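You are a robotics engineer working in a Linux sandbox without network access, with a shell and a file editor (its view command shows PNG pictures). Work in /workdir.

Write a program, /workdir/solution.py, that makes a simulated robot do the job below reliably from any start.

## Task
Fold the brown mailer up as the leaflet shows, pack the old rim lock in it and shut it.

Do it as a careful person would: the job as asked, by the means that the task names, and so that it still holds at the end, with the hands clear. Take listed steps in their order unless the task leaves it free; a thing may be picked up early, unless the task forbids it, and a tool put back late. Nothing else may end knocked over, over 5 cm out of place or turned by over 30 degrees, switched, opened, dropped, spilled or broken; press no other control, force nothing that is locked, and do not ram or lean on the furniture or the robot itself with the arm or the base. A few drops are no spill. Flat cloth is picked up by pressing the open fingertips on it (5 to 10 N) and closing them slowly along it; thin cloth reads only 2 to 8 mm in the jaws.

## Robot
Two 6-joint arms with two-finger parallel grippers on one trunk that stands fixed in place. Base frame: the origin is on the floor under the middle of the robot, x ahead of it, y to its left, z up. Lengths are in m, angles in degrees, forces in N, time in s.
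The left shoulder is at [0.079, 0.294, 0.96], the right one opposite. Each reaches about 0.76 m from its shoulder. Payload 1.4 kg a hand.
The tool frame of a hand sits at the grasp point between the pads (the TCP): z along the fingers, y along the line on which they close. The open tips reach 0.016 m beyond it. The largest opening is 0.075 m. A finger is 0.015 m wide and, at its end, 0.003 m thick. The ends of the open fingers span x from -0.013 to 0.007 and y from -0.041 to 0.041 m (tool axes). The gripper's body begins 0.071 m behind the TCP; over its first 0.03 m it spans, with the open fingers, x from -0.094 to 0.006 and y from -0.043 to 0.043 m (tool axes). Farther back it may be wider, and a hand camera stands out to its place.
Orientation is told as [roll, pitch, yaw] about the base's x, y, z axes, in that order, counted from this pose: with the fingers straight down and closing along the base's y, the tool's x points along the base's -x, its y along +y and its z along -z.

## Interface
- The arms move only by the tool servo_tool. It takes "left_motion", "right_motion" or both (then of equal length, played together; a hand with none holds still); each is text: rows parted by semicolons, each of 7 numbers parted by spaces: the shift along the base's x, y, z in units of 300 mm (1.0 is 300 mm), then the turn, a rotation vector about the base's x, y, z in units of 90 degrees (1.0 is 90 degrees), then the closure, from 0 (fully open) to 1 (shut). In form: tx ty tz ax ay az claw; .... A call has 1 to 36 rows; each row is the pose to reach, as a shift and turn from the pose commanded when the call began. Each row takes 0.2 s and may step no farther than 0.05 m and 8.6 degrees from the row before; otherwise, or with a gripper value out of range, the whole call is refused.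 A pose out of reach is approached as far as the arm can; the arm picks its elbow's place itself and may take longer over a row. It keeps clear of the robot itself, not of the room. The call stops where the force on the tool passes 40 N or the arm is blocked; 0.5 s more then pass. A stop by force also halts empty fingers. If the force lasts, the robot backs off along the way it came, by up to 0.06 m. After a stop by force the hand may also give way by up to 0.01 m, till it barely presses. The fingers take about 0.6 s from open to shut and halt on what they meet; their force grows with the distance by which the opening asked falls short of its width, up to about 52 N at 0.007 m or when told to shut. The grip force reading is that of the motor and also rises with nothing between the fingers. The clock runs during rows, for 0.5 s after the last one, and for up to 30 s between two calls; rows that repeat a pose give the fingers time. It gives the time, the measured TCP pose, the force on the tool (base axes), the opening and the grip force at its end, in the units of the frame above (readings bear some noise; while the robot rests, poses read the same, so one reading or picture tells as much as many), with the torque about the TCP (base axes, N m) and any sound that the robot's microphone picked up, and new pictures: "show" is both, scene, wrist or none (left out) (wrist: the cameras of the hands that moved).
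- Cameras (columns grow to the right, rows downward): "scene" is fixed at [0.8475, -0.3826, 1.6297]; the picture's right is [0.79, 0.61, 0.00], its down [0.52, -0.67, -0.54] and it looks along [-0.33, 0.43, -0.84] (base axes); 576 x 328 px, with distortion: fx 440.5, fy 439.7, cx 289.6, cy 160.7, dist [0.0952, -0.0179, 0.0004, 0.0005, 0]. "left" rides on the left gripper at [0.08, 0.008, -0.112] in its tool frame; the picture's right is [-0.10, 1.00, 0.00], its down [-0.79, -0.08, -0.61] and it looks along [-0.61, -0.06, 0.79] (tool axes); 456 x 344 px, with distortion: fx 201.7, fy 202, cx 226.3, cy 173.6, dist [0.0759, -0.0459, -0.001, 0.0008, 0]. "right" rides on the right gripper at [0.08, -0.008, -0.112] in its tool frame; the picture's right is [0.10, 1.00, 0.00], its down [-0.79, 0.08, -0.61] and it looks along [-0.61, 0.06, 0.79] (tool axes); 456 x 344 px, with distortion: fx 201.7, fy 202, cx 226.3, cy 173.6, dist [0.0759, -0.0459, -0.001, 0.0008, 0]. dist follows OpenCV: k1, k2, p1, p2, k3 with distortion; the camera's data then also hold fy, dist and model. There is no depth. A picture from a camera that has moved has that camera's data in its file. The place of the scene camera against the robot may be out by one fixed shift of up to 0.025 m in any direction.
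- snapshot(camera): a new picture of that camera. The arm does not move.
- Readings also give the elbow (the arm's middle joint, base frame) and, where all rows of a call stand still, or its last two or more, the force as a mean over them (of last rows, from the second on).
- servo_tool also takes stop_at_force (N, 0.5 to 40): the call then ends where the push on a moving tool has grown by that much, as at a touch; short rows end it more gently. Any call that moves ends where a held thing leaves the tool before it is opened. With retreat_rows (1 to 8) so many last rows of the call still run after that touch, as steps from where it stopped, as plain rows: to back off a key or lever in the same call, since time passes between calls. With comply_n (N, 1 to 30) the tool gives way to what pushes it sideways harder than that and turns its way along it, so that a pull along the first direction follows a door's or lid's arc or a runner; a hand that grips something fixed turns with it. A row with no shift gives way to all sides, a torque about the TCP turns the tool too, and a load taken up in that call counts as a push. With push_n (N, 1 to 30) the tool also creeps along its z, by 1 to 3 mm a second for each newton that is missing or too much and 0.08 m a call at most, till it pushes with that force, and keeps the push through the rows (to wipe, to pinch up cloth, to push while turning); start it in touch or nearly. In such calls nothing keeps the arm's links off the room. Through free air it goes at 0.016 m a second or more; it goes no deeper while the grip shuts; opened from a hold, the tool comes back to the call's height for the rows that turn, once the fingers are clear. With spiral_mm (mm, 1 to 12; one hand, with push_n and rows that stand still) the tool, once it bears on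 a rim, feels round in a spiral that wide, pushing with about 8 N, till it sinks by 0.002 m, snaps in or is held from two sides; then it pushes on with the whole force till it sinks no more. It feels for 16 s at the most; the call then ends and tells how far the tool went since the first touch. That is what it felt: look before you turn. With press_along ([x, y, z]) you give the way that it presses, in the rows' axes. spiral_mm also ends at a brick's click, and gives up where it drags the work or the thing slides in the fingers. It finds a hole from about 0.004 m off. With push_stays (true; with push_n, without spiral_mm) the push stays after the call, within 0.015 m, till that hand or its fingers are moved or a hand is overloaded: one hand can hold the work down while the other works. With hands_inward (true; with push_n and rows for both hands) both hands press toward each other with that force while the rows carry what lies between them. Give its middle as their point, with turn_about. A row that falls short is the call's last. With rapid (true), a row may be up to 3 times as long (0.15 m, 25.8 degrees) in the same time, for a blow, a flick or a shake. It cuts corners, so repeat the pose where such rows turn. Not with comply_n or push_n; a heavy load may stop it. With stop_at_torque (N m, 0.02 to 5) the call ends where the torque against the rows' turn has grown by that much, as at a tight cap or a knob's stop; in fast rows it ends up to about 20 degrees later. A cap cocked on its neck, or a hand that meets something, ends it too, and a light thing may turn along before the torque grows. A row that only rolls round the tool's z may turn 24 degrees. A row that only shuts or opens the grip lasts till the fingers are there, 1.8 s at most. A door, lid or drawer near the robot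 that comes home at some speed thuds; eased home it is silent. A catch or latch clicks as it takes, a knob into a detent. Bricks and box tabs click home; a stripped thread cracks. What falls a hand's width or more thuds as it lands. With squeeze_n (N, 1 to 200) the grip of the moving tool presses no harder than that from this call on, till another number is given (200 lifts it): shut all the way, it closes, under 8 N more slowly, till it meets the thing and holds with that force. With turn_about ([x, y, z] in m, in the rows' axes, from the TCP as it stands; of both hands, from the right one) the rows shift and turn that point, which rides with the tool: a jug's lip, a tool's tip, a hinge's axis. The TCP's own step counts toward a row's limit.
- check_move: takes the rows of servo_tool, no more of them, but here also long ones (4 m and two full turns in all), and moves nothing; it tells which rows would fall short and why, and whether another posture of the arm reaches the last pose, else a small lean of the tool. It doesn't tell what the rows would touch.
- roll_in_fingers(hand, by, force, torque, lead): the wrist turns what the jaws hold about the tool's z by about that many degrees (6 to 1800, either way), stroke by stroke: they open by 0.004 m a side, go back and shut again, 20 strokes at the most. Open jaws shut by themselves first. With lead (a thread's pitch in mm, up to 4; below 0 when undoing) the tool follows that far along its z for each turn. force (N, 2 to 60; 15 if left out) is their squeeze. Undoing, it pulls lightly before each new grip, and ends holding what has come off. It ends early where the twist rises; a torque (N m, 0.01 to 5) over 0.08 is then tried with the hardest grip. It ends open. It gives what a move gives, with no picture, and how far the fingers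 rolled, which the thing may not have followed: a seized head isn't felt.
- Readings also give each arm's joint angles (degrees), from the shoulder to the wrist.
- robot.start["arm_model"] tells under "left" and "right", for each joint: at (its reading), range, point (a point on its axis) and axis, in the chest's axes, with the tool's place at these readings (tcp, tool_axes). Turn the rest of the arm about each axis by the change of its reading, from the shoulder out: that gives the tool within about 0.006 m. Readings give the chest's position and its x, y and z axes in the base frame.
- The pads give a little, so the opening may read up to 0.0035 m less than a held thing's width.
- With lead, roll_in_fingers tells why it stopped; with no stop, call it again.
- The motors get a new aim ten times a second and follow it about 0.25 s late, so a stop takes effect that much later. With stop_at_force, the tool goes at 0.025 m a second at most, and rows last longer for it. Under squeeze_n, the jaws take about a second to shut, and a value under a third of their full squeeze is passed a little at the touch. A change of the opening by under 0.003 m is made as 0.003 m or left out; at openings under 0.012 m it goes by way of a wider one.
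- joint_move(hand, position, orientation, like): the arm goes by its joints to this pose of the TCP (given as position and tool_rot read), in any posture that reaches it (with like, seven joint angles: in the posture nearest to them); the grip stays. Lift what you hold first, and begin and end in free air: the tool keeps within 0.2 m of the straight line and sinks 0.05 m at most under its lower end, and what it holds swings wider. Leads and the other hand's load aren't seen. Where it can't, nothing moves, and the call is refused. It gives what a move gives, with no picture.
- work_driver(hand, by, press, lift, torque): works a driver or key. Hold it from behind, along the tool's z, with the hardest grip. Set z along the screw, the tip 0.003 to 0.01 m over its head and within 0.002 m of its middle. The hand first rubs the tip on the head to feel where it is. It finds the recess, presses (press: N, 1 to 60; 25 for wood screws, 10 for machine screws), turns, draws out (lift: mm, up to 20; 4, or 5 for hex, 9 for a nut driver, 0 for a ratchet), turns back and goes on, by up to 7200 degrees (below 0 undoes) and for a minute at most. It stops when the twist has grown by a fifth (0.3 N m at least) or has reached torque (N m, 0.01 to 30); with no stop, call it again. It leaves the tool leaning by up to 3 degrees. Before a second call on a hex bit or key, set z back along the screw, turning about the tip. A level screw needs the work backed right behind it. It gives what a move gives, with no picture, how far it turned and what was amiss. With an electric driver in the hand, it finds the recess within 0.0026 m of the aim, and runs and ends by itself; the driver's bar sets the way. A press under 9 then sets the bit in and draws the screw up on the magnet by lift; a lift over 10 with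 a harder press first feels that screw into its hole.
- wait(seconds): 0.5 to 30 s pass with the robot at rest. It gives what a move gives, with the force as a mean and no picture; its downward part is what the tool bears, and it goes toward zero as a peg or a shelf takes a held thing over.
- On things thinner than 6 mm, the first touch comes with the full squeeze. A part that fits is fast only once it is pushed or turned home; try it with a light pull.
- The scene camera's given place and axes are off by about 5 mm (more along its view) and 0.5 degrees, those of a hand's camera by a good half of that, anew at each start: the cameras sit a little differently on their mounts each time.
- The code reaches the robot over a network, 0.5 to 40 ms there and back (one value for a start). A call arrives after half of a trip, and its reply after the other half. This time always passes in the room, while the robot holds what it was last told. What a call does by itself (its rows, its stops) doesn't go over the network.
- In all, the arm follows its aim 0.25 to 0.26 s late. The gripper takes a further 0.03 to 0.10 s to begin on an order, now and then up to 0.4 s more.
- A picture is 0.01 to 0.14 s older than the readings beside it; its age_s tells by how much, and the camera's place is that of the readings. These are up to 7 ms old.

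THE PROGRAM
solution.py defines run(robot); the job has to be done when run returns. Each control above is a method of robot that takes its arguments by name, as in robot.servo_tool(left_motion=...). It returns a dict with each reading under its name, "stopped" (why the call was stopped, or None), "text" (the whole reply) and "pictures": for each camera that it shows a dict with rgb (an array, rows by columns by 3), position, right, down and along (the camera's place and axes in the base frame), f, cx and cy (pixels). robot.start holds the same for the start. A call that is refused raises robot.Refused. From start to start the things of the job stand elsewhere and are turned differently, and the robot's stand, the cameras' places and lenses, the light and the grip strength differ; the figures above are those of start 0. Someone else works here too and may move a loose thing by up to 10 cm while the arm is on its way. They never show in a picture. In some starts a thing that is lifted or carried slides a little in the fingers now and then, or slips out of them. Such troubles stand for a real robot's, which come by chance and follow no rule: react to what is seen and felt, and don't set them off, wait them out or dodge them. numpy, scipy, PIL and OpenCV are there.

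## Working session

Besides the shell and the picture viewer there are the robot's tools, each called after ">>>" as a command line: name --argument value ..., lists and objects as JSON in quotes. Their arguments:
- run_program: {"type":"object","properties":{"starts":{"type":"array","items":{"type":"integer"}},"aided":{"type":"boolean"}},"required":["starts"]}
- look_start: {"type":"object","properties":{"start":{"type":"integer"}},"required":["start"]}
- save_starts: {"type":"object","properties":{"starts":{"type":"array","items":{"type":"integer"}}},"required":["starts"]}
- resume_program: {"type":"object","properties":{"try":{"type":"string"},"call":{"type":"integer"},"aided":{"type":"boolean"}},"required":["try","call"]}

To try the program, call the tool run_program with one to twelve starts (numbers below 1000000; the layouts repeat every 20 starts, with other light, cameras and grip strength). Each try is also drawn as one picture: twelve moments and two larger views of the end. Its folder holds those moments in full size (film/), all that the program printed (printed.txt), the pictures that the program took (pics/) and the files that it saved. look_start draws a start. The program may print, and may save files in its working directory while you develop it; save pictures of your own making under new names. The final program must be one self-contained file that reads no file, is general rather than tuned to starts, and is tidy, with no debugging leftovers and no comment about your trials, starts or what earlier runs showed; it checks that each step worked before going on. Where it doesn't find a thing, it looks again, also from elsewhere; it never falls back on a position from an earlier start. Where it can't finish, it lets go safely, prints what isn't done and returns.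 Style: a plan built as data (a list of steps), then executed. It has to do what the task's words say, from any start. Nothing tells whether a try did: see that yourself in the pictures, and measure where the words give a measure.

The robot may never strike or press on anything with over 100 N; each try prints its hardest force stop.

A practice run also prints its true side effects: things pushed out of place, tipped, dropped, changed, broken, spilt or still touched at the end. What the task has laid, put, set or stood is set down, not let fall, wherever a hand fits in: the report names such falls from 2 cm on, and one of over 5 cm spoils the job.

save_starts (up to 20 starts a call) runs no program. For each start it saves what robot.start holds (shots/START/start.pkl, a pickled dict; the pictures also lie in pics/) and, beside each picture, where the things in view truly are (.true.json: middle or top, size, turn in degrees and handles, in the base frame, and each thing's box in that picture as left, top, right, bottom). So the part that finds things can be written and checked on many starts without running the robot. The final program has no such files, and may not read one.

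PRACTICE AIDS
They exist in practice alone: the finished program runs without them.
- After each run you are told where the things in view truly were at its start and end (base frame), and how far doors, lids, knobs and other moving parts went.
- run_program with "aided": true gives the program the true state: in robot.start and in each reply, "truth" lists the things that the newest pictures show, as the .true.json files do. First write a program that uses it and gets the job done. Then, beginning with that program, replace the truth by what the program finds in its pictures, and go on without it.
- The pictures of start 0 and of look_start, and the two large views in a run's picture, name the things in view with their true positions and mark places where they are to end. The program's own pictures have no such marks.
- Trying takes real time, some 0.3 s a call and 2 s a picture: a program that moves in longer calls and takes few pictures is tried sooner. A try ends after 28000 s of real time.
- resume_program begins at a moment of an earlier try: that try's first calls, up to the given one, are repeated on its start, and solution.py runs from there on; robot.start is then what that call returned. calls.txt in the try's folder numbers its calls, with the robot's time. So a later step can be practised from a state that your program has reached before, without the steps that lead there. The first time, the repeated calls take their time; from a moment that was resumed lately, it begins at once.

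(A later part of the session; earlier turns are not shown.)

```bash
cd /workdir; cat dev/core.py dev/rig.py dev/card.py
```

```text
import itertools
import math
import pickle

import cv2
import numpy as np
from scipy.spatial import cKDTree
from scipy.spatial.transform import Rotation

SIDE = {'left': 1, 'right': -1}
OTHER = {'left': 'right', 'right': 'left'}
TABLE = 0.740
OPEN = 75.0
DOWN = np.diag([-1.0, 1.0, -1.0])


def cs(degrees):
    return np.cos(np.radians(degrees)), np.sin(np.radians(degrees))


def spin(axis, degrees):
    """Rotation matrices about the x (0), y (1) or z (2) axis."""
    c, s = cs(np.asarray(degrees, float))
    m = np.zeros(c.shape + (3, 3))
    i, j = (axis + 1) % 3, (axis + 2) % 3
    m[..., axis, axis] = 1
    m[..., i, i] = m[..., j, j] = c
    m[..., j, i], m[..., i, j] = s, -s
    return m


def turn(vector):
    return Rotation.from_rotvec(np.radians(vector)).as_matrix()


def turn_of(matrix):
    return Rotation.from_matrix(matrix).as_rotvec(degrees=True)


def apply(matrix, vector):
    return (matrix @ np.asarray(vector, float)[..., None])[..., 0]


def unit(vector):
    vector = np.asarray(vector, float)
    return vector / max(np.linalg.norm(vector), 1e-9)


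def wrap(degrees):
    return (degrees + 180) % 360 - 180


def hand(camera, lean=0.0, toward=0.0):
    """Tool axes: the camera faces azimuth `camera`, then the fingers lean to point `toward`."""
    c, s = cs(toward)
    return turn(np.array([s, -c, 0]) * lean) @ spin(2, camera - 180) @ DOWN


def blade(toward, lean, flip, sway=0.0):
    """Tool axes with the flat of the fingers facing azimuth `toward` and leaning to point that way.

    The camera is to the left (flip 1) or right (-1); `sway` leans the hand toward its camera's side."""
    c, s = cs(toward)
    return turn(np.array([s, -c, 0]) * lean) @ hand(toward + 90 * flip, sway, toward - 90 * flip)


# ---------------------------------------------------------------- the arms

UPPER, FORE, WRIST, BEND = 0.2639, 0.2523, 0.074, 13.77
WRIST_AT = np.array([-0.0442, 0, -0.1662])
TIP = np.array([0.0005, 0, 0.0155])
LIMITS = np.array([[-148, 173], [-88, 118], [2, 142], [-88, 88], [2, 178], [-118, 118]], float)
STIFFNESS = np.array([80, 80, 80, 10, 10, 10.0])
STICTION = np.array([0.25, 0.7, 0.43, 0.4, 0.4, 0.35])
BALLS = np.array([[0, 0, 0, .012], [-.022, 0, -.065, .04], [-.065, 0, -.08, .035], [-.05, 0, -.112, .04],
                  [-.044, 0, -.174, .035], [.085, 0, -.123, .02], [0, .04, -.075, .01], [0, -.04, -.075, .01]])
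HULL = np.array([[0, 0, .005, .008], [-.01, 0, -.025, .022], [-.022, 0, -.065, .04], [-.065, 0, -.08, .035],
                 [-.05, 0, -.112, .045], [-.044, 0, -.166, .088], [.085, 0, -.123, .028], [.04, 0, -.12, .025],
                 [0, .045, -.085, .018], [0, -.045, -.085, .018]])
SOLID = HULL - [0, 0, 0, 0.04] * (HULL[:, 3:] > 0.08)


def forward(arm, q):
    """TCP, tool axes, and a point on and the direction of each joint's axis."""
    s = SIDE[arm]
    q = np.moveaxis(np.asarray(q, float), -1, 0)
    swing = spin(2, -s * q[0])
    base = np.broadcast_to([0.06, 0.3 * s, 0.96], swing.shape[:-1])
    shoulder = base + 0.02 * swing[..., 0]
    elbow = shoulder + UPPER * (swing @ spin(1, q[1]))[..., 2]
    knuckle = elbow + FORE * (swing @ spin(1, q[1] + q[2] - BEND))[..., 2]
    pitched = swing @ spin(1, q[1] + q[2] + q[3])
    wrist = knuckle + WRIST * pitched[..., 2]
    axes = pitched @ spin(0, -s * (q[4] - 90)) @ spin(2, -s * q[5])
    across = swing[..., 1]
    return (wrist - axes @ WRIST_AT, axes, np.stack([base, shoulder, elbow, knuckle, wrist, wrist], -2),
            np.stack([-s * swing[..., 2], across, across, across, -s * pitched[..., 0], -s * axes[..., 2]], -2))


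def inverse(arm, tcp, axes):
    """Joint angles, and by how much the arm is short of being stretched out."""
    s = SIDE[arm]
    w = tcp + axes @ WRIST_AT - [0.06, 0.3 * s, 0.96]
    swing = np.degrees(np.arctan2(w[..., 1], w[..., 0]))
    m = spin(2, -swing) @ axes
    pitch = np.degrees(np.arctan2(m[..., 0, 2], m[..., 2, 2])) % 360
    m = spin(1, -pitch) @ m
    yaw = np.degrees(np.arctan2(-m[..., 1, 2], m[..., 2, 2]))
    m = spin(0, -yaw) @ m
    roll = np.degrees(np.arctan2(m[..., 1, 0], m[..., 0, 0]))
    c, n = cs(pitch)
    r, z = np.hypot(w[..., 0], w[..., 1]) - 0.02 - WRIST * n, w[..., 2] - WRIST * c
    far = np.hypot(r, z)
    e = np.arccos(np.clip((far ** 2 - UPPER ** 2 - FORE ** 2) / (2 * UPPER * FORE), -1, 1))
    q1 = np.degrees(np.arctan2(r, z) - np.arctan2(FORE * np.sin(e), UPPER + FORE * np.cos(e)))
    q2 = np.degrees(e) + BEND
    return np.stack([-s * swing, q1, q2, pitch - q1 - q2, 90 - s * yaw, -s * roll], -1), UPPER + FORE - far


def deflection(arm, q, point, force):
    """How far the soft joints must be commanded past q to push with `force` at `point`."""
    _, _, origins, axes = forward(arm, q)
    return np.degrees(apply(np.cross(axes, point[..., None, :] - origins), force) / STIFFNESS)


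def balls(shape, tcp, axes):
    return tcp[..., None, :] + shape[:, :3] @ np.swapaxes(axes, -1, -2)


def margin(arm, tcp, axes, point=None, force=None):
    """Room in mm before a pose meets the arm's reach, a joint's end or the robot's mounting plate."""
    q, slack = inverse(arm, tcp, axes)
    if force is not None and np.any(force):
        q = q + deflection(arm, q, point, force)
        tcp, axes = forward(arm, q)[:2]
    at = balls(BALLS, tcp, axes)
    dx, dz = at[..., 0] - 0.153, np.maximum(at[..., 2] - 0.855, 0.805 - at[..., 2])
    plate = np.hypot(np.maximum(dx, 0), np.maximum(dz, 0)) + np.minimum(np.maximum(dx, dz), 0) - BALLS[:, 3] - 0.018
    ends = np.minimum(q - LIMITS[:, 0], LIMITS[:, 1] - q).min(-1)
    return np.minimum(np.minimum(2000 * (slack - 0.003), 1000 * plate.min(-1)), 3 * (ends - 2))


def apart(one, two):
    """Room in mm between two hands, each given as (tcp, axes)."""
    a, b = balls(HULL, *one), balls(HULL, *two)
    gaps = np.linalg.norm(a[..., :, None, :] - b[..., None, :, :], axis=-1) - HULL[:, 3, None] - HULL[:, 3]
    return 1000 * gaps.min((-1, -2))


class Way:
    """A waypoint in mm: where the fingertips are, the tool's axes, the push, and the opening.

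    `finger` is -1 or 1 to place one fingertip at the point, 0 to place the middle between them."""

    def __init__(self, at, axes, push=(0, 0, 0), gap=0.0, finger=0.0, stay=0.0):
        self.at, self.axes, self.push = np.array(at, float), axes, np.array(push, float)
        self.gap, self.finger, self.stay = gap, finger, stay

    def but(self, **changes):
        return Way(**{**self.__dict__, **changes})

    def by(self, *shift):
        return self.but(at=self.at + shift)

    def slack(self):
        return self.but(push=(0, 0, 0), stay=0)

    def on(self, pose):
        """From the frame of a thing at pose (x, y, yaw) to the frame of the table."""
        m = spin(2, pose[2])
        return self.but(at=m @ self.at + [1000 * pose[0], 1000 * pose[1], 0], axes=m @ self.axes, push=m @ self.push)

    def mirror(self, x=1, y=1):
        m = np.diag([x, y, 1.0])
        return self.but(at=m @ self.at, axes=m @ self.axes @ np.diag([1.0, x * y, 1]), push=m @ self.push,
                        finger=self.finger * x * y)

    def about(self, centre, vector):
        m = turn(vector)
        return self.but(at=m @ (self.at - centre) + centre, axes=m @ self.axes)

    def toward(self, other, t):
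        def mix(name):
            return getattr(self, name) * (1 - t) + getattr(other, name) * t
        axes = turn(turn_of(other.axes @ self.axes.T) * t) @ self.axes
        return Way(mix('at'), axes, mix('push'), mix('gap'), mix('finger'))

    @property
    def point(self):
        return self.at / 1000 + [0, 0, TABLE]

    @property
    def tcp(self):
        return self.point - self.axes @ (TIP + [0, self.finger * self.gap / 2000, 0])


class Block:
    """An upright box on the table that the hands and the mailer keep away from."""

    def __init__(self, pose, length, width, height):
        self.pose, self.half = np.array(pose, float), np.array([length / 2, width / 2, height])

    def distance(self, points):
        local = (points - [*self.pose[:2], TABLE]) @ spin(2, self.pose[2])
        return np.linalg.norm(np.maximum(np.abs(local) - self.half, 0), axis=-1)


def placed(points, poses):
    """Points (n, 3) in metres, seen from each of the poses (x, y, yaw)."""
    poses = np.atleast_2d(poses)
    return np.asarray(points) @ np.swapaxes(spin(2, poses[:, 2]), -1, -2) + (poses * [1, 1, 0])[:, None]


def room(arm, ways, poses, blocks=()):
    """The least margin along the ways, for each pose (x, y, yaw) of the frame they are given in."""
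    poses = np.atleast_2d(poses)
    tcp, point = (placed([getattr(way, name) for way in ways], poses) for name in ('tcp', 'point'))
    axes = spin(2, poses[:, 2])[:, None] @ np.array([way.axes for way in ways])
    least = margin(arm, tcp, axes, point, placed([way.push for way in ways], poses * [0, 0, 1]))
    for block in blocks:
        least = np.minimum(least, 1000 * (block.distance(balls(SOLID, tcp, axes)) - SOLID[:, 3]).min(-1))
    return least.min(-1)


def stack(ways):
    return np.array([way.tcp for way in ways]), np.array([way.axes for way in ways])


def limbs(arm, tcp, axes):
    """Balls along the arm, from the hand to the shoulder."""
    joints = forward(arm, inverse(arm, tcp, axes)[0])[2]
    along = [joints[..., k, :] * (1 - t) + joints[..., k - 1, :] * t for k in (3, 2) for t in (0, 0.25, 0.5, 0.75)]
    return np.concatenate([balls(HULL, tcp, axes), np.stack(along, -2)], -2)


def arms_apart(left, right):
    """Room in mm between the whole arms, each given as (tcp, axes) in the base frame."""
    radii = np.append(HULL[:, 3], [0.055] * 8)
    gaps = np.linalg.norm(limbs('left', *left)[..., None, :] - limbs('right', *right)[..., None, :, :], axis=-1)
    return 1000 * (gaps - radii[:, None] - radii).min((-1, -2))


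class Trouble(Exception):
    pass


class Arms:
    """Moves the hands along waypoints, making up for the joints' offsets, friction and softness."""

    def __init__(self, robot):
        self.robot, self.last = robot, robot.start
        self.offset = {arm: np.zeros(6) for arm in SIDE}
        self.heading = {arm: np.zeros(6) for arm in SIDE}
        self.command = {arm: self.reading(arm) for arm in SIDE}
        self.aim = {arm: self.where(arm, Way((0, 0, 0), DOWN, gap=OPEN)) for arm in SIDE}

    def reading(self, arm):
        axes = Rotation.from_euler('xyz', self.last[arm + '_tool_rot'], degrees=True).as_matrix() @ DOWN
        return np.array(self.last[arm + '_position'], float), axes

    def pose(self, arm):
        return forward(arm, inverse(arm, *self.reading(arm))[0] + self.offset[arm])[:2]

    def where(self, arm, like=None):
        like = like or self.aim[arm]
        tcp, axes = self.pose(arm)
        point = tcp + axes @ (TIP + [0, like.finger * like.gap / 2000, 0])
        return like.but(at=(point - [0, 0, TABLE]) * 1000, axes=axes, push=(0, 0, 0))

    def width(self, arm):
        return 1000 * self.last[arm + '_width']

    def force(self, arm):
        q = inverse(arm, *self.reading(arm))[0]
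        lag = inverse(arm, *self.command[arm])[0] - q - STICTION * self.heading[arm]
        _, _, origins, axes = forward(arm, q + self.offset[arm])
        arms = np.cross(axes, self.where(arm).point - origins) / (np.radians(STICTION) * STIFFNESS)[:, None]
        return np.linalg.lstsq(arms, lag / STICTION, rcond=None)[0]

    def go(self, paths, step=30.0, swing=7.0, dwell=0, **options):
        """Both hands run through their waypoints together, at most `step` mm and `swing` degrees a row."""
        paths = {arm: [self.aim[arm]] + ([ways] if isinstance(ways, Way) else list(ways))
                 for arm, ways in paths.items()}
        rows = {arm: [] for arm in paths}
        for k in range(max(map(len, paths.values())) - 1):
            legs = {arm: (ways[min(k, len(ways) - 1)], ways[min(k + 1, len(ways) - 1)]) for arm, ways in paths.items()}
            count = max(math.ceil(max(1000 * np.linalg.norm(b.tcp - a.tcp) / step,
                                      np.linalg.norm(turn_of(b.axes @ a.axes.T)) / swing, 0.2)
                                  + np.linalg.norm(b.push - a.push) / 4 - 0.1) for a, b in legs.values())
            pause = round(5 * max(ways[k + 1].stay for ways in paths.values() if k + 1 < len(ways)))
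            for arm, (a, b) in legs.items():
                rows[arm] += [a.toward(b, (i + 1) / count) for i in range(count)] + [a.toward(b, 1)] * pause
        self.check(rows)
        orders = self.split({arm: self.orders(arm, ways + ways[-1:] * dwell) for arm, ways in rows.items()})
        for first in range(0, len(next(iter(orders.values()))), 36):
            self.send({arm: some[first:first + 36] for arm, some in orders.items()}, options)
        self.aim.update({arm: ways[-1] for arm, ways in rows.items()})

    def swing(self, arm, start, end):
        """Waypoints on the straight line to `end`, with the wrist turning as its joints allow."""
        a, b = (inverse(arm, way.tcp, way.axes)[0] for way in (start, end))
        return [start.toward(end, t).but(axes=forward(arm, a + (b - a) * t)[1]) for t in (0.25, 0.5, 0.75)] + [end]

    def check(self, rows):
        pass

    def orders(self, arm, ways):
        before = inverse(arm, self.aim[arm].tcp, self.aim[arm].axes)[0]
        orders = []
        for way in ways:
            q = inverse(arm, way.tcp, way.axes)[0]
            self.heading[arm] = np.clip(self.heading[arm] + (q - before) / 0.2, -1, 1)
            before = q
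            q = q - self.offset[arm] + STICTION * self.heading[arm] + deflection(arm, q, way.point, way.push)
            orders.append((*forward(arm, q)[:2], float(np.clip(1 - way.gap / OPEN, 0, 1))))
        return orders

    def split(self, orders):
        """Halves the rows that step farther than a row may."""
        done = {arm: [(*self.command[arm], None)] for arm in orders}
        for row in zip(*orders.values()):
            legs = [(done[arm][-1], order) for arm, order in zip(orders, row)]
            count = 1 + int(max(max(np.linalg.norm(b[0] - a[0]) / 0.049, np.linalg.norm(turn_of(b[1] @ a[1].T)) / 8.4)
                                for a, b in legs))
            for arm, (a, b) in zip(orders, legs):
                done[arm] += [(a[0] + (b[0] - a[0]) * t, turn(turn_of(b[1] @ a[1].T) * t) @ a[1], b[2])
                              for t in np.arange(1, count + 1) / count]
        return {arm: some[1:] for arm, some in done.items()}

    def send(self, orders, options):
        motions = {}
        for arm, some in orders.items():
            tcp, axes = self.command[arm]
            motions[arm + '_motion'] = ';'.join(
                ' '.join('%.6f' % x for x in (*(p - tcp) / 0.3, *turn_of(m @ axes.T) / 90, claw)) for p, m, claw in some)
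        self.last = self.robot.servo_tool(**motions, **options)
        self.command.update({arm: some[-1][:2] for arm, some in orders.items()})
        short = [key + ' ' + str(text) for key, text in self.last.items() if 'out of reach' in key]
        if self.last['stopped'] or short:
            raise Trouble(self.last['stopped'] or short[0])


# ---------------------------------------------------------------- the mailer, in mm: u along it, v toward the lid

CARD = 2.9
FRONT, BACK, END = -49.5, 49.5, 88.2


def both(*half):
    return list(half) + [(-u, v) for u, v in half[::-1]]


def cut():
    """Each panel's parent, a point on its crease, the crease's direction, and its outline on the flat blank."""
    panels = {
        'base': (None, (0, 0), (0, 0), both((END, FRONT), (END, BACK))),
        'front': ('base', (0, FRONT), (-1, 0), both((85, FRONT), (85, -97), (10, -97), (7, -90), (2, -87))),
        'back': ('base', (0, BACK), (1, 0), both((85, BACK), (85, 97.6))),
        'lid': ('back', (0, 97.6), (1, 0), both((77, 97.6), (77, 193.1))),
        'tuck': ('lid', (0, 193.1), (1, 0), both((73, 193.1), (73, 222), (69, 232), (59, 236))),
    }
    ear = [(85, 52.5), (127, 52.5), (131, 56), (131, 80), (106, 94.5), (85, 96)]
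    for side, s in (('left', -1), ('right', 1)):
        for name, parent, u, corners in (
                ('front ear', 'front', 85, [(u, -v) for u, v in ear]),
                ('back ear', 'back', 85, ear),
                ('outer', 'base', END, [(END, -50.5), (136.4, -50.5), (136.4, 50.5), (END, 50.5)]),
                ('top', side + ' outer', 136.4, [(136.4, -47), (143, -47), (143, 47), (136.4, 47)]),
                ('inner', side + ' top', 143, [(143, -46.5), (190, -44.5), (190, -9), (193, -8), (193, 8), (190, 9),
                                               (190, 44.5), (143, 46.5)]),
                ('wing', 'lid', 77, [(77, 100), (86, 101.5), (96, 110), (106, 124), (116, 142), (116, 173), (77, 187)])):
            panels[f'{side} {name}'] = (parent, (s * u, 0), (0, -s), [(s * a, b) for a, b in corners])
    return panels


PANELS = cut()


def folded(angles):
    """The turn and shift that bring each panel from the flat blank to where these crease angles put it."""
    frames = {None: (np.eye(3), np.array([0, 0, CARD / 2]))}
    for name, (parent, point, axis, _) in PANELS.items():
        m, shift = frames[parent]
        own, point = turn(np.array([*axis, 0.0]) * angles.get(name, 0)), np.array([*point, 0.0])
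        frames[name] = m @ own, shift + m @ (point - own @ point)
    return frames


def spread(corners, step):
    """Points over a panel and along its outline, about `step` apart."""
    corners = np.array(corners, np.float32)
    ranges = [np.arange(low + step / 2, high, step) for low, high in zip(corners.min(0), corners.max(0))]
    points = [p for p in itertools.product(*ranges) if cv2.pointPolygonTest(corners, p, False) > 0]
    for a, b in zip(corners, np.roll(corners, -1, 0)):
        points += list(np.linspace(a, b, 1 + int(math.dist(a, b) / step), endpoint=False))
    return np.column_stack([points, np.zeros(len(points))])


DOTS = {name: spread(panel[3], 30) for name, panel in PANELS.items()}


def dots(angles):
    """Points all over the mailer in metres, as it stands on the table with these crease angles."""
    frames = folded(angles)
    return np.concatenate([DOTS[name] @ frames[name][0].T + frames[name][1] for name in PANELS]) / 1000 + [0, 0, TABLE]
```

```bash
cd /workdir; cat dev/plan.py dev/moves.py
```

```text
AMPLE = 25.0
ENOUGH = 10.0
STEPS = (0.025, 0.025, 15.0)
NEIGHBOURS = [(1, 0, 0), (-1, 0, 0), (0, 1, 0), (0, -1, 0), (0, 0, 1), (0, 0, -1)]


def outline(*corners):
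    """Points along a half outline in mm and along its mirror image, in metres."""
    half = np.concatenate([np.linspace(a, b, 2 + int(math.dist(a, b) / 40)) for a, b in zip(corners, corners[1:])])
    points = np.concatenate([half, half * [-1, 1]]) / 1000
    return np.column_stack([points, np.full(len(points), TABLE)])


BASE = outline((0, -49), (88, -49), (88, 49), (0, 49))
WHOLE = outline((0, -97), (110, -97), (193, -45), (193, 45), (131, 80), (116, 173), (73, 236), (0, 236))
WALLED = outline((0, -60), (131, -60), (193, -45), (193, 45), (131, 60), (0, 60))


class Option:
    """One way for a hand to do its part: waypoints in the mailer's frame, and how much less it is liked."""

    def __init__(self, ways, cost=0.0):
        self.ways, self.cost = ways, cost
        picks = np.unique(np.linspace(0, len(ways) - 1, 9).round().astype(int))
        self.keys = [ways[k] for k in picks]

    def mirror(self, x=1, y=1):
        return Option([way.mirror(x, y) for way in self.ways], self.cost)


class Planner:
    """Finds where the mailer must lie, and which hand does what, for a step to be within reach."""

    def __init__(self, edge, blocks):
        self.edge, self.blocks = edge, blocks

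    def inside(self, points):
        """How far points lie from the table's edge, in mm."""
        return 1000 * (points[..., :2] @ self.edge[:2] - self.edge[2])

    def free(self, poses, shape):
        points = placed(shape, poses)
        gaps = [block.distance(points).min(-1) for block in self.blocks] + [points[..., 0].min(-1) - 0.13]
        return 1000 * np.min(gaps, 0)

    def grid(self, pose):
        """Poses all over the reachable table, with `pose` among them, and its index."""
        lines = [at + step * np.arange(math.ceil((low - at) / step), math.ceil((high - at) / step))
                 for at, step, low, high in zip(pose, STEPS, np.minimum(pose, (0.24, -0.25, pose[2] - 180)),
                                                np.maximum(pose + 1e-6, (0.6, 0.46, pose[2] + 179)))]
        return np.stack(np.meshgrid(*lines, indexing='ij'), -1), tuple(np.abs(a - b).argmin() for a, b in zip(lines, pose))

    def allowed(self, poses, shape):
        return np.minimum(self.inside(placed(BASE, poses)).min(-1) + 10, self.free(poses, shape)) - 15

    def trips(self, pose, shape, grasps):
        """The poses that the mailer can be slid to, what that costs, and a function that gives the legs of the trip."""
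        grid, start = self.grid(pose)
        poses = grid.reshape(-1, 3)
        allowed = self.allowed(poses, shape)
        near = np.flatnonzero(allowed > min(0, allowed.reshape(grid.shape[:3])[start] - 1))
        toll = np.full((2 * len(grasps), len(poses)), np.inf, np.float32)
        margins = np.concatenate([self.margins(arm, grasps, poses[near]) for arm in SIDE])
        toll[:, near] = np.where(margins > 0, 0.5 + np.maximum(15 - margins, 0) / 5 + np.maximum(-allowed[near], 0), np.inf)
        toll = toll.reshape(-1, *grid.shape[:3])
        change = np.array([6 + grasp.cost for grasp in grasps] * 2, np.float32)[:, None, None, None]
        cost, loose = np.full_like(toll, np.inf), np.full(grid.shape[:3], np.inf, np.float32)
        loose[start] = 0
        for _ in range(80):
            wide = np.pad(cost, ((0, 0), (1, 1), (1, 1), (0, 0)), constant_values=np.inf)
            before = np.minimum.reduce([wide[:, 2:, 1:-1], wide[:, :-2, 1:-1], wide[:, 1:-1, 2:], wide[:, 1:-1, :-2],
                                        np.roll(cost, 1, 3), np.roll(cost, -1, 3), loose + change])
            if np.array_equal(cost, before + toll):
                break
            cost = before + toll
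            loose = np.minimum(loose, cost.min(0))

        def legs(goal):
            at, found = np.unravel_index(goal, loose.shape), []
            while at != start:
                k, route = cost[(slice(None), *at)].argmin(), [grid[at]]
                while True:
                    steps = [(at[0] + i, at[1] + j, (at[2] + n) % loose.shape[2]) for i, j, n in NEIGHBOURS
                             if 0 <= at[0] + i < loose.shape[0] and 0 <= at[1] + j < loose.shape[1]]
                    step = min(steps, key=lambda index: cost[k][index])
                    if loose[at] + change[k] <= cost[k][step]:
                        break
                    at = step
                    route.insert(0, grid[at])
                found.insert(0, (list(SIDE)[k // len(grasps)], grasps[k % len(grasps)], route))
            return found

        return poses, np.where(allowed > 0, loose.ravel(), np.inf), legs

    def margins(self, arm, options, poses):
        near = np.hypot(poses[:, 0] - 0.06, poses[:, 1] - 0.3 * SIDE[arm]) < 0.8
        margins = np.full((len(options), len(poses)), -99.0)
        if near.any():
            margins[:, near] = [room(arm, option.keys, poses[near], self.blocks) for option in options]
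        return margins

    def rank(self, work, hold, poses):
        """For each pose the best (score, margin, working arm, its option, the other arm's option)."""
        clear = np.array([[apart(stack(a.keys), stack(b.ways[-1:])).min() + 10 for b in hold] for a in work])
        cost = np.add.outer([a.cost for a in work], [b.cost for b in hold])
        best = np.full((len(poses), 5), -999.0)
        for side, arm in enumerate(SIDE):
            one, two = self.margins(arm, work, poses), self.margins(OTHER[arm], hold, poses)
            for i, j in itertools.product(range(len(work)), range(len(hold))):
                least = np.minimum(np.minimum(one[i], two[j]), min(clear[i, j], AMPLE))
                some = np.flatnonzero((least - cost[i, j] > best[:, 0]) & (least > -30))
                if len(some):
                    ends = [(placed(tcp, poses[some]), spin(2, poses[some, 2])[:, None] @ axes)
                            for tcp, axes in (stack(work[i].keys[::2]), stack(hold[j].ways[-1:]))]
                    least = np.minimum(least[some], arms_apart(*ends[::SIDE[arm]]).min(-1) + 10)
                    rows = np.column_stack([least - cost[i, j], least, np.tile([side, i, j], (len(some), 1))])
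                    better = rows[:, 0] > best[some, 0]
                    best[some[better]] = rows[better]
        return best

    def clearance(self, arm, q, other, card):
        """Room in mm round an arm with joint angles q, given the other hand's pose and points on the mailer."""
        tcp, axes = forward(arm, q)[:2]
        at = balls(SOLID, tcp, axes)
        gaps = [block.distance(at) for block in self.blocks]
        gaps += [np.where(self.inside(at) > -60, at[..., 2] - TABLE, 1), card.query(at, distance_upper_bound=0.2)[0]]
        return np.minimum.reduce([1000 * (np.min(gaps, 0) - SOLID[:, 3]).min(-1), margin(arm, tcp, axes) + 25,
                                  arms_apart(*((tcp, axes), other)[::SIDE[arm]]) + 10])

    def route(self, arm, start, end, other, card):
        """Joint angles along a free way from one waypoint to another, and the least room on it."""
        a, b = (inverse(arm, way.tcp, way.axes)[0] for way in (start, end))
        card, random, t = cKDTree(card), np.random.default_rng(0), np.linspace(0, 1, 25)[:, None]
        shapes = np.stack([3 * t * (1 - t) ** 2, 3 * t * t * (1 - t)])
        allowance = np.maximum(35 - self.clearance(arm, np.array([a, b]), other, card), 0) * np.hstack([1 - t, t]) ** 6
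        bends, best = np.zeros((1, 2, 1, 6)), (-np.inf,)
        for scatter in (30, 20, 12, 6, 0):
            paths = a + (b - a) * t + (bends * shapes).sum(1)
            least = np.minimum(self.clearance(arm, paths, other, card) + allowance.sum(1), 30).min(-1)
            score = least - np.abs(np.diff(paths, axis=1)).sum((1, 2)) / 40
            k = score.argmax()
            best = max(best, (score[k], least[k], paths[k], bends[k]), key=lambda entry: entry[0])
            if best[1] >= 30 and not best[3].any():
                break
            bends = best[3] + random.normal(0, scatter, (150, 2, 1, 6))
        return best[2], best[1]


FLIPS = (1, -1)
SET = 6.0


def lifted(way, by=70):
    return way.slack().by(0, 0, by)


def lift_edge(u, hinge, radius, angles, axes, moment=190):
    """The flat of the fingers carries the free edge of a panel up, as it turns about a crease along u."""
    ways = []
    for angle in angles:
        c, s = cs(angle)
        force = moment / radius
        ways.append(Way((u, hinge - radius * c + 10, radius * s - 18), axes, (0, force * s, force * c)))
    return ways


def push_round(u, hinge, stages, axes, moment=190, height=1.5):
    """The fingertips push a panel round a crease along u, at each angle and radius of the stages."""
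    ways = []
    for angle, radius in stages:
        c, s = cs(angle)
        force = moment / radius
        ways.append(Way((u, hinge - radius * c - 4 * s, height + radius * s - 4 * c), axes, (0, force * s, force * c)))
    return ways


def eased(ways):
    """Back along these waypoints, just clear of the card as it springs after the fingers."""
    return [way.slack().by(*unit(way.push) * -8) for way in ways[::-1]]


def pin(way, force, cost):
    return Option([lifted(way, 90), lifted(way, 12), way, way.but(push=(0, 0, -force))], cost)


def press(u, v, force, toward, leans, sways=(10, 30, -15)):
    """Ways to pin the card to the table with the fingertips, their flat lying along the creases."""
    return [pin(Way((u, v, 3), blade(toward, lean, flip, sway)), force, abs(sway - 10) / 20 + k)
            for k, lean in enumerate(leans) for flip in FLIPS for sway in sways]


def pinch(places, force=0, sways=(10, 30, -10, -30)):
    """Ways to take the front wall between the fingers and to hold it upright, pressing down with a force."""
    options = []
    for u, flip, sway in itertools.product(places, FLIPS, sways):
        way = Way((u, FRONT, 15), blade(90, 0, flip, sway))
        wide = way.by(0, -5, 0).but(gap=68)
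        options.append(Option([wide.by(0, 0, 75), wide, way, way.but(push=(0, 0, -force))], abs(sway - 10) / 10))
    return options


def from_below(u):
    """The ways in under the front wall, where it overhangs the table's edge."""
    for flip, sway in itertools.product(FLIPS, (10, 25, -10, -25, 35, -35, 45)):
        axes = blade(90, 45, flip, sway)
        yield [Way((u, -118, 60), axes), Way((u, -114, -18), axes), Way((u, -90, -20), axes)], axes, abs(sway - 10) / 20


def break_back_crease(u):
    options = []
    for ways, axes, cost in from_below(u):
        up = lift_edge(u, BACK, 146.5, (10, 20, 31, 42), axes)
        options.append(Option(ways + up + eased(up[:3]) + [Way((u, -118, 15), axes), ways[0]], cost))
    return options


def raise_front_wall(u):
    options = []
    for ways, axes, cost in from_below(u):
        over = push_round(u, FRONT, ((60, 35), (80, 35), (100, 35), (115, 35)), axes)
        ways += lift_edge(u, FRONT, 47.5, (10, 25, 40), axes) + over[:-1] + [over[-1].but(stay=2)] + eased(over[:-1])
        options.append(Option(ways + [Way((u, -95, 35), axes), Way((u, -100, 70), axes)], cost))
    return options


def back_wall(u):
    options = []
    for lean, flip, sway in itertools.product((45, 30), FLIPS, (10, 30, -15)):
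        axes = blade(90, lean, flip, sway)
        over = push_round(u, FRONT, ((80, 165), (95, 130), (108, 80), (120, 45), (135, 40), (155, 40)), axes)
        ways = [Way((u, -265, 110), axes), Way((u, -260, 15), axes)] + lift_edge(u, FRONT, 185, (14, 30, 47, 62), axes)
        ways += over[:-1] + [over[-1].but(push=(0, 5, -14), stay=2 * SET)] + eased(over[3:5])
        ways += [Way((u, -70, 60), axes), Way((u, -115, 110), axes), Way((u, -135, 210), axes)]
        options.append(Option(ways, (45 - lean) / 10 + abs(sway - 10) / 20).mirror(y=-1))
    return options


def ear(side, end):
    """The shut fingers sweep an ear round its upright crease, far past square, so that it stays in."""
    options = []
    shapes = [(180, 45, 1, 20), (180, 45, 1, 5), (200, 45, 1, 20), (160, 45, 1, 15), (180, 45, -1, 20)]
    if end == FRONT:
        shapes += [(180, 25, 1, 20), (135, 40, 1, 20), (135, 40, -1, 20), (180, 25, -1, 20)]
    for k, shape in enumerate(shapes):
        axes, arc = blade(*shape), []
        for angle in (-65, -35, 5, 35, 65, 95, 115, 132):
            c, s = cs(angle)
            arc.append(Way((85 + 32 * c, FRONT + 32 * s, 16), axes, (-1.5 * s, 1.5 * c, 0) if angle > -30 else (0, 0, 0)))
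        start, out = Way((108, -100, 16), axes), Way((112, -14, 16), axes)
        ways = [start.by(60, 0, 70), start] + arc[:-1] + [arc[-1].but(stay=SET)] + eased(arc[-3:-1]) + [out, out.by(60, 0, 70)]
        options.append(Option(ways, k / 2).mirror(side, 1 if end == FRONT else -1))
    return options


def side_wall(side):
    """The fingers raise a side flap, roll its inner wall over, and squeeze the two walls together."""
    options = []
    for lean, sway in itertools.product((45, 30), (30, 20, 40)):
        def axes(now):
            return blade(90, now, 1, sway)
        ways = [Way((-15, -235, 80), axes(lean)), Way((-15, -215, 7), axes(lean)), Way((-15, -182, 7), axes(lean))]
        ways += lift_edge(0, -END, 102, (20, 35, 50, 65), axes(lean), 110)
        ways += push_round(0, -END, ((80, 86), (92, 86)), axes(30), 110)
        for way, gap in zip(push_round(0, -END, ((120, 38), (150, 38), (180, 38)), axes(20), 110, 49.7), (0, 30, 52)):
            ways.append(way.but(gap=gap, finger=1))
        last = ways[-1]
        ways += [last.but(at=(0, -54, 36), axes=axes(10), push=(0, -2, -3)),
                 last.but(at=(0, -60, 20), axes=axes(0), push=(0, -2.5, -2))]
        shut = Way((0, -85, 17), axes(0), (0, 0, -3), stay=2)
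        ways += [shut, shut.slack().but(gap=30, stay=0.6), lifted(shut.but(gap=30))]
        options.append(Option([way.on((0, 0, 90)) for way in ways], (45 - lean) / 10 + abs(sway - 30) / 10).mirror(side))
    return options
```

```bash
cd /workdir; cat dev/dbg.py dev/e16.py dev/e17.py
```

```text
DQ={'left':np.array([-0.15,-0.07,0.31,0.34,1.18,-2.29]),'right':np.array([0.45,-0.09,0.5,-0.48,1.61,-2.25])}
NAMES={'front':'front wall','back':'back wall','lid':'lid','tuck':'tuck flap'}
for sd in SIDE: NAMES.update({sd+' '+a:sd+' '+b for a,b in (('front ear','front ear'),('back ear','back ear'),('outer','outer wall'),('top','wall top'),('inner','inner wall'),('wing','lid wing'))})
class Dev(Arms):
    only=()
    A={'front':70,'back':80}
    def __init__(s,robot,state=None):
        Arms.__init__(s,robot); s.log=[]; s.n=0; s.T={}; s.offset=DQ; s.aim={h:s.where(h) for h in SIDE}; s.mock=type(robot).__name__=='Mock'
        if state:
            d=pickle.load(open(state,'rb')); d['aim']={h:Way(**a) for h,a in d['aim'].items()}; d.pop('mock'); d['H']=Way(**d['H']) if 'H' in d else None; s.__dict__.update(d)
        s.note(s.last); s.see()
    def mark(s,name):
        d={k:v for k,v in s.__dict__.items() if k not in('robot','log','P','H')}; d['H']=getattr(s,'H',s.aim['left']).__dict__; d['aim']={h:a.__dict__ for h,a in s.aim.items()}
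        pickle.dump(d,open(name+'.pkl','wb')); s.out('MARK',name,'call',s.n)
    def out(s,*a): print(*a,file=open('out.txt','a'))
    def note(s,r):
        for t in r.get('truth',[]): s.T[t['name'].replace('brown mailer ','')]=t
    def send(s,o,k):
        s.n+=1
        try: Arms.send(s,o,k)
        finally: s.note(s.last)
        for l in s.last['text'].split('\n'):
            if 'sound' in l or 'click' in l or 'hear' in l: s.out('  SOUND',l)
    def check(s,rows):
        n=len(next(iter(rows.values()))); W={h:rows.get(h,[s.aim[h]]*n) for h in SIDE}
        cl=apart(*[(np.array([a.tcp for a in W[h]]),np.array([a.axes for a in W[h]])) for h in SIDE]).min()
        if cl<0: s.out('  CLOSE %.0f'%cl)
        for h in rows:
            m=[room(h,[a],(0,0,0))[0] for a in rows[h]]; a=rows[h][int(np.argmin(m))]
            if min(m)<-10: raise Trouble('REACH %s %.0f at %s q %s'%(h,min(m),a.at.round(),inverse(h,a.tcp,a.axes)[0].round()))
    def snap(s,cam,tag=''):
        r=s.robot.snapshot(camera=cam); s.n+=1; s.note(r); s.log.append((tag,cam,r,s.last)); return r
    def dump(s): pickle.dump(s.log,open('log.pkl','wb'))
    def see(s): m=s.T['brown mailer']; s.B=np.array([*m['centre'][:2],m['yaw']]); return s.B
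    def pretend(s,pose):
        if s.mock:
            for t in s.robot.cur['truth']+[s.T['brown mailer']]:
                if t['name']=='brown mailer': t.update(centre=[*pose[:2],.741],yaw=pose[2])
        s.see()
    def do(s,paths,**k): s.go({h:[a.on(s.B) for a in ([w] if isinstance(w,Way) else w)] for h,w in paths.items()},**k)
    def say(s,tag,*hs):
        A=spin(2,-s.B[2]); c=np.array([*s.B[:2]*1000,0]); m=s.T['brown mailer']; f=lambda x:'('+' '.join('%.0f'%(y+0.) for y in np.round(x)+0)+')'
        o='%s box%s %.0f/%s'%(tag,f(A@((np.array(m['centre'])-[0,0,.7415])*1000-c)),m['yaw']-s.B[2],m['tilt'])
        for h in hs:
            a=s.where(h); o+=' |%s%s e%s F%s w%.0f'%(h[0],f(A@(a.at-c)),f(A@(a.at-s.aim[h].at)),f(A@s.force(h)),s.width(h))
        now={t['name'].replace('brown mailer ',''):t for t in s.last.get('truth',[])}
        s.out(o,' '.join('%s=%.0f'%(''.join(w[0] for w in k.split()),t['now']) for k,t in sorted(now.items()) if abs(t.get('now',0))>=1 and (not s.only or any(w in k for w in s.only))))
    def park(s,*hs): s.go({h:s.swing(h,s.aim[h],Way((300,360*SIDE[h],230),DOWN,gap=s.aim[h].gap)) for h in hs})
    def to(s,paths,**k):
        P={h:[a.on(s.B) for a in ([w] if isinstance(w,Way) else w)] for h,w in paths.items()}
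        s.go({h:s.swing(h,s.aim[h],w[0])+w[1:] for h,w in P.items()},**k)
    def up(s,h,z=90): a=s.aim[h].slack(); s.go({h:[a,a.by(0,0,z)]})
    def best(s,h,make,*opts):
        m,k,o=max((min(room(h,make(*o),s.B)[0],30)-k*.2,k,o) for k,o in enumerate(itertools.product(*opts))); s.out('plan',h,round(m),o,np.round([room(h,[a],s.B)[0] for a in make(*o)]).astype(int) if m<10 else ''); return make(*o)
    def holder(s,h,spots,work,f=18,leans=(0,15,30,40),towards=range(0,360,30),cams=range(0,360,30),gap=0):
        ws=(np.array([a.tcp for a in work]),np.array([a.axes for a in work])); best=(-999,)
        for (u,v),tl,to,cam in itertools.product(spots,leans,towards,cams):
            if tl==0 and to: continue
            a=Way((u,v,3),hand(cam,tl,to),(0,0,-f),gap)
            if gap and abs(a.axes[2,1])>.01: continue
            low=(balls(HULL,a.tcp,a.axes)[2:,2]-HULL[2:,3]*[1,1,1,.6,1,1,1,1]).min()-TABLE
            m=min(apart((a.tcp,a.axes),ws).min(),low*2000,30)-tl*.2
            if m>best[0]: best=max(best,(min(m,room(h,[a,a.slack(),a.slack().by(0,0,80)],s.B)[0]-tl*.2),u,v,cam,tl,to))
        s.out('holder',h,np.round(best)); a=Way((*best[1:3],3),hand(*best[3:]),gap=gap)
        s.to({h:[a.by(0,0,90),a.by(0,0,12)]}); s.do({h:[a,a.but(push=(0,0,-f))]},step=8)
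    def drag(s,poses,pts,f=7):
        B=s.see(); poses=[B]+[np.array(p) for p in poses]; A={}
        for h in SIDE:
            c=[Way((*pts[h],3),hand(cam,tl,to),(0,0,-f)) for tl in(0,15,30) for to in range(0,360 if tl else 1,30) for cam in range(0,360,30)]
            m=[min(room(h,[a,a.slack().by(0,0,80)],poses).min(),25)-k*.005 for k,a in enumerate(c)]; A[h]=c[np.argmax(m)]; s.out('plan drag',h,round(max(m)))
        s.to({h:[a.slack().by(0,0,90),a.slack().by(0,0,12)] for h,a in A.items()}); s.do({h:[a.slack(),a] for h,a in A.items()},step=8)
        err={h:(s.where(h).at-s.aim[h].at)*[1,1,0] for h in SIDE}
        for p in poses[1:]:
            T={h:A[h].on(p).by(*err[h]) for h in SIDE}; F={h:unit(T[h].at-s.aim[h].at)*f*.4+[0,0,-f] for h in SIDE}
            s.go({h:[s.aim[h].but(push=F[h]),T[h].but(push=F[h])] for h in SIDE},step=12); s.B=p; s.say('drag',*SIDE)
        for k in range(2):
            s.go({h:s.aim[h].but(push=s.aim[h].push+(T[h].at-s.where(h).at)*[.2,.2,0]) for h in SIDE}); s.say('drag',*SIDE)
        s.go({h:[s.where(h),s.where(h).by(0,0,20),s.where(h).by(0,0,90)] for h in SIDE},step=20); s.say('dragged'); s.pretend(p)
    def setup(s):
        l=s.T['old rim lock']; s.P=Planner(np.array([.7071,.7071,.172*.7071]),[Block((.630,.321,-42.5),.42,.193,.265),Block((*l['centre'][:2],l['yaw']),.105,.056,.02)])
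    def pick(s,work,hold):
        r=s.P.rank(work,hold,s.B[None])[0]; h=list(SIDE)[int(r[2])] if r[0]>-999 else None
        s.out('plan',h,r.round(),s.B.round(3)); return (r[1],h,work[int(r[3])].ways,hold[int(r[4])].ways) if h else (-99,None,None,None)
    def station(s,work,hold,shape,angle,ahead=()):
        s.see(); r=s.pick(work,hold)
        if r[0]>=ENOUGH: return r[1:]
        poses,cost,legs=s.P.trips(s.B,shape,pinch((35,-35,60,-60))); k=np.flatnonzero(np.isfinite(cost))
        R=s.P.rank(work,hold,poses[k]); sc=2*R[:,0]-cost[k]; ok=R[:,1]>ENOUGH
        for w,hh in ahead:
            ok[ok]=s.P.rank(w,hh,poses[k][ok])[:,1]>ENOUGH+5; sc+=12*ok
            if not ok.any(): break
        for h,o,route in legs(k[np.argmax(sc)]): s.carry(h,o.ways,route)
        s.see(); r=s.pick(work,hold)
        if r[0]<0: raise Trouble('REACH no station')
        return r[1:]
    def carry(s,h,L,route):
        s.see(); goal=route[-1]; s.out('plan carry',h,len(route),goal.round(3)); s.enter(h,L[0]); s.do({h:L[1]},step=20); s.do({h:L[2]},squeeze_n=40,dwell=4)
        a=L[2].by(0,0,4); s.go({h:[a.on(p) for p in route]+[L[2].on(goal)]},step=25); s.B=goal; s.say('carried',h); s.do({h:L[1]},dwell=2,squeeze_n=200); s.do({h:L[0]}); s.leave(h); s.pretend(goal)
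    def angles(s): return {k:s.T[n]['now'] for k in PANELS for n in [NAMES.get(k)] if n in s.T} if not s.mock else s.A
    def travel(s,h,a):
        o=s.aim[OTHER[h]]; b=s.aim[h]; Q,m=s.P.route(h,b,a,(o.tcp,o.axes),placed(dots(s.angles()),s.B)[0])
        if m<15: s.out('plan route',h,round(m))
        tcp,axes=forward(h,Q)[:2]; W=[Way((p+R@TIP-[0,0,TABLE])*1000,R,gap=a.gap) for p,R in zip(tcp,axes)]
        s.go({h:W[2:-1:2]+[a]},step=45,swing=8)
    def enter(s,h,a,z=0): s.travel(h,a.on(s.B))
    def leave(s,h): s.travel(h,Way((280,400*SIDE[h],260),DOWN,gap=s.aim[h].gap))
    def stroke(s,h,L,tag,H=None,step=15,share=.6):
        o=OTHER[h]; H=H or s.H; A=spin(2,s.B[2])
        for part in ([[a] for a in L] if tag else [L]):
            s.go({h:[a.on(s.B) for a in part],o:[H.but(push=H.push-A@a.push*[share,share,0]) for a in part]},step=step)
            if tag: s.say(tag,h)
    def wait(s,t): s.last=s.robot.wait(seconds=t); s.n+=1; s.note(s.last)
    def hold(s,o,H):
        s.enter(o,H[0]); s.do({o:H[1]},step=20)
        if H[1].gap: s.do({o:H[2]},squeeze_n=40,dwell=4); s.do({o:H[3]},step=8)
        else: s.do({o:H[2:]},step=8)
        s.H=s.aim[o]
    def unhold(s,o,H):
        s.do({o:H[2]})
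        if H[1].gap: s.do({o:H[1]},dwell=2,squeeze_n=200)
        s.do({o:H[0]}); s.leave(o)
    def fw(s): return s.T['front wall']['now'] if not s.mock else 75
    def fold(s,name,work,hold,shape=None,verbose=False,here=False,lift=False,z=215,ahead=()):
        s.see(); h,L,H=s.pick(work,hold)[1:] if here else s.station(work,hold,shape,s.fw(),ahead); o=OTHER[h]
        s.hold(o,H)
        if lift: s.do({o:H[3].slack().about((0,BACK,0),(-22,0,0))}); s.say('lifted',o)
        s.enter(h,L[0],z); s.do({h:L[1:3] if lift else L[1]},step=20)
        if lift: s.do({o:[H[3].slack().about((0,BACK,0),(-5,0,0)),H[3]]},step=8); s.say('lowered',o,h)
        L=L[3:] if lift else L[2:]; k=max(i for i,a in enumerate(L) if a.stay>1)+1 if any(a.stay for a in L) else len(L)//2
        share=0 if H[1].gap else .6
        s.stroke(h,L[:k],name if verbose else None,share=share); s.say(name+' held',h,o)
        if verbose: s.snap('scene',name); s.snap(h,name)
        s.stroke(h,L[k:],None,share=share); s.leave(h); s.unhold(o,H); s.say(name+' free'); s.snap('scene',name); s.mark(name)
def run(robot):
    g=Dev(robot,'/workdir/runs/038_start3/f1.pkl'); g.setup()
    E=lambda side,end:(ear(side,end),pinch((-35*side,-60*side),6))
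    S=lambda side:(side_wall(side),pinch((-35*side,-55*side),10))
    try:
        g.fold('b',back_wall(30),press(30,-18,18,90,(35,)),WHOLE)
        Q=((1,FRONT),(1,BACK),(-1,FRONT),(-1,BACK))
        for k,q in enumerate(Q): g.fold('e%d'%k,*E(*q),WALLED,ahead=[E(*x) for x in Q[k+1:]]+[S(-1),S(1)])
        g.only=('wall',)
        g.fold('s1',*S(-1),WALLED,lift=True,ahead=[S(1)])
        g.fold('s2',*S(1),WALLED,lift=True)
    except Trouble as e: g.out(e,g.last['text'][:300])
    finally: g.dump()
def run(robot):
    g=Dev(robot,'/workdir/runs/042_start3/e3.pkl'); g.setup(); g.only=('wall',)
    S=lambda side:(side_wall(side),pinch((-35*side,-55*side),10))
    try:
        m,h,L,H=g.pick(*S(-1)); o=OTHER[h]; g.hold(o,H); g.do({o:H[3].slack().about((0,BACK,0),(-22,0,0))})
        g.enter(h,L[0]); g.do({h:L[1:3]},step=20); g.do({o:[H[3].slack().about((0,BACK,0),(-5,0,0)),H[3]]},step=8)
        g.stroke(h,L[3:-3],None,share=0); g.say('over',h); g.mark('over'); a=L[-3].but(stay=0).by(3,0,3)
        g.do({h:a.but(push=(0,0,-3))},dwell=8); g.say('shut',h)
        for f in (10,18,26,33): g.do({h:a.but(push=(0,0,-f))},dwell=15); g.say('down%d'%f,h)
        g.snap(h); g.do({h:a.but(gap=30)},dwell=3,squeeze_n=200); g.say('open',h)
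    except Trouble as e: g.out(e,g.last['text'][:300]); g.say('stop',h)
    finally: g.dump()
```

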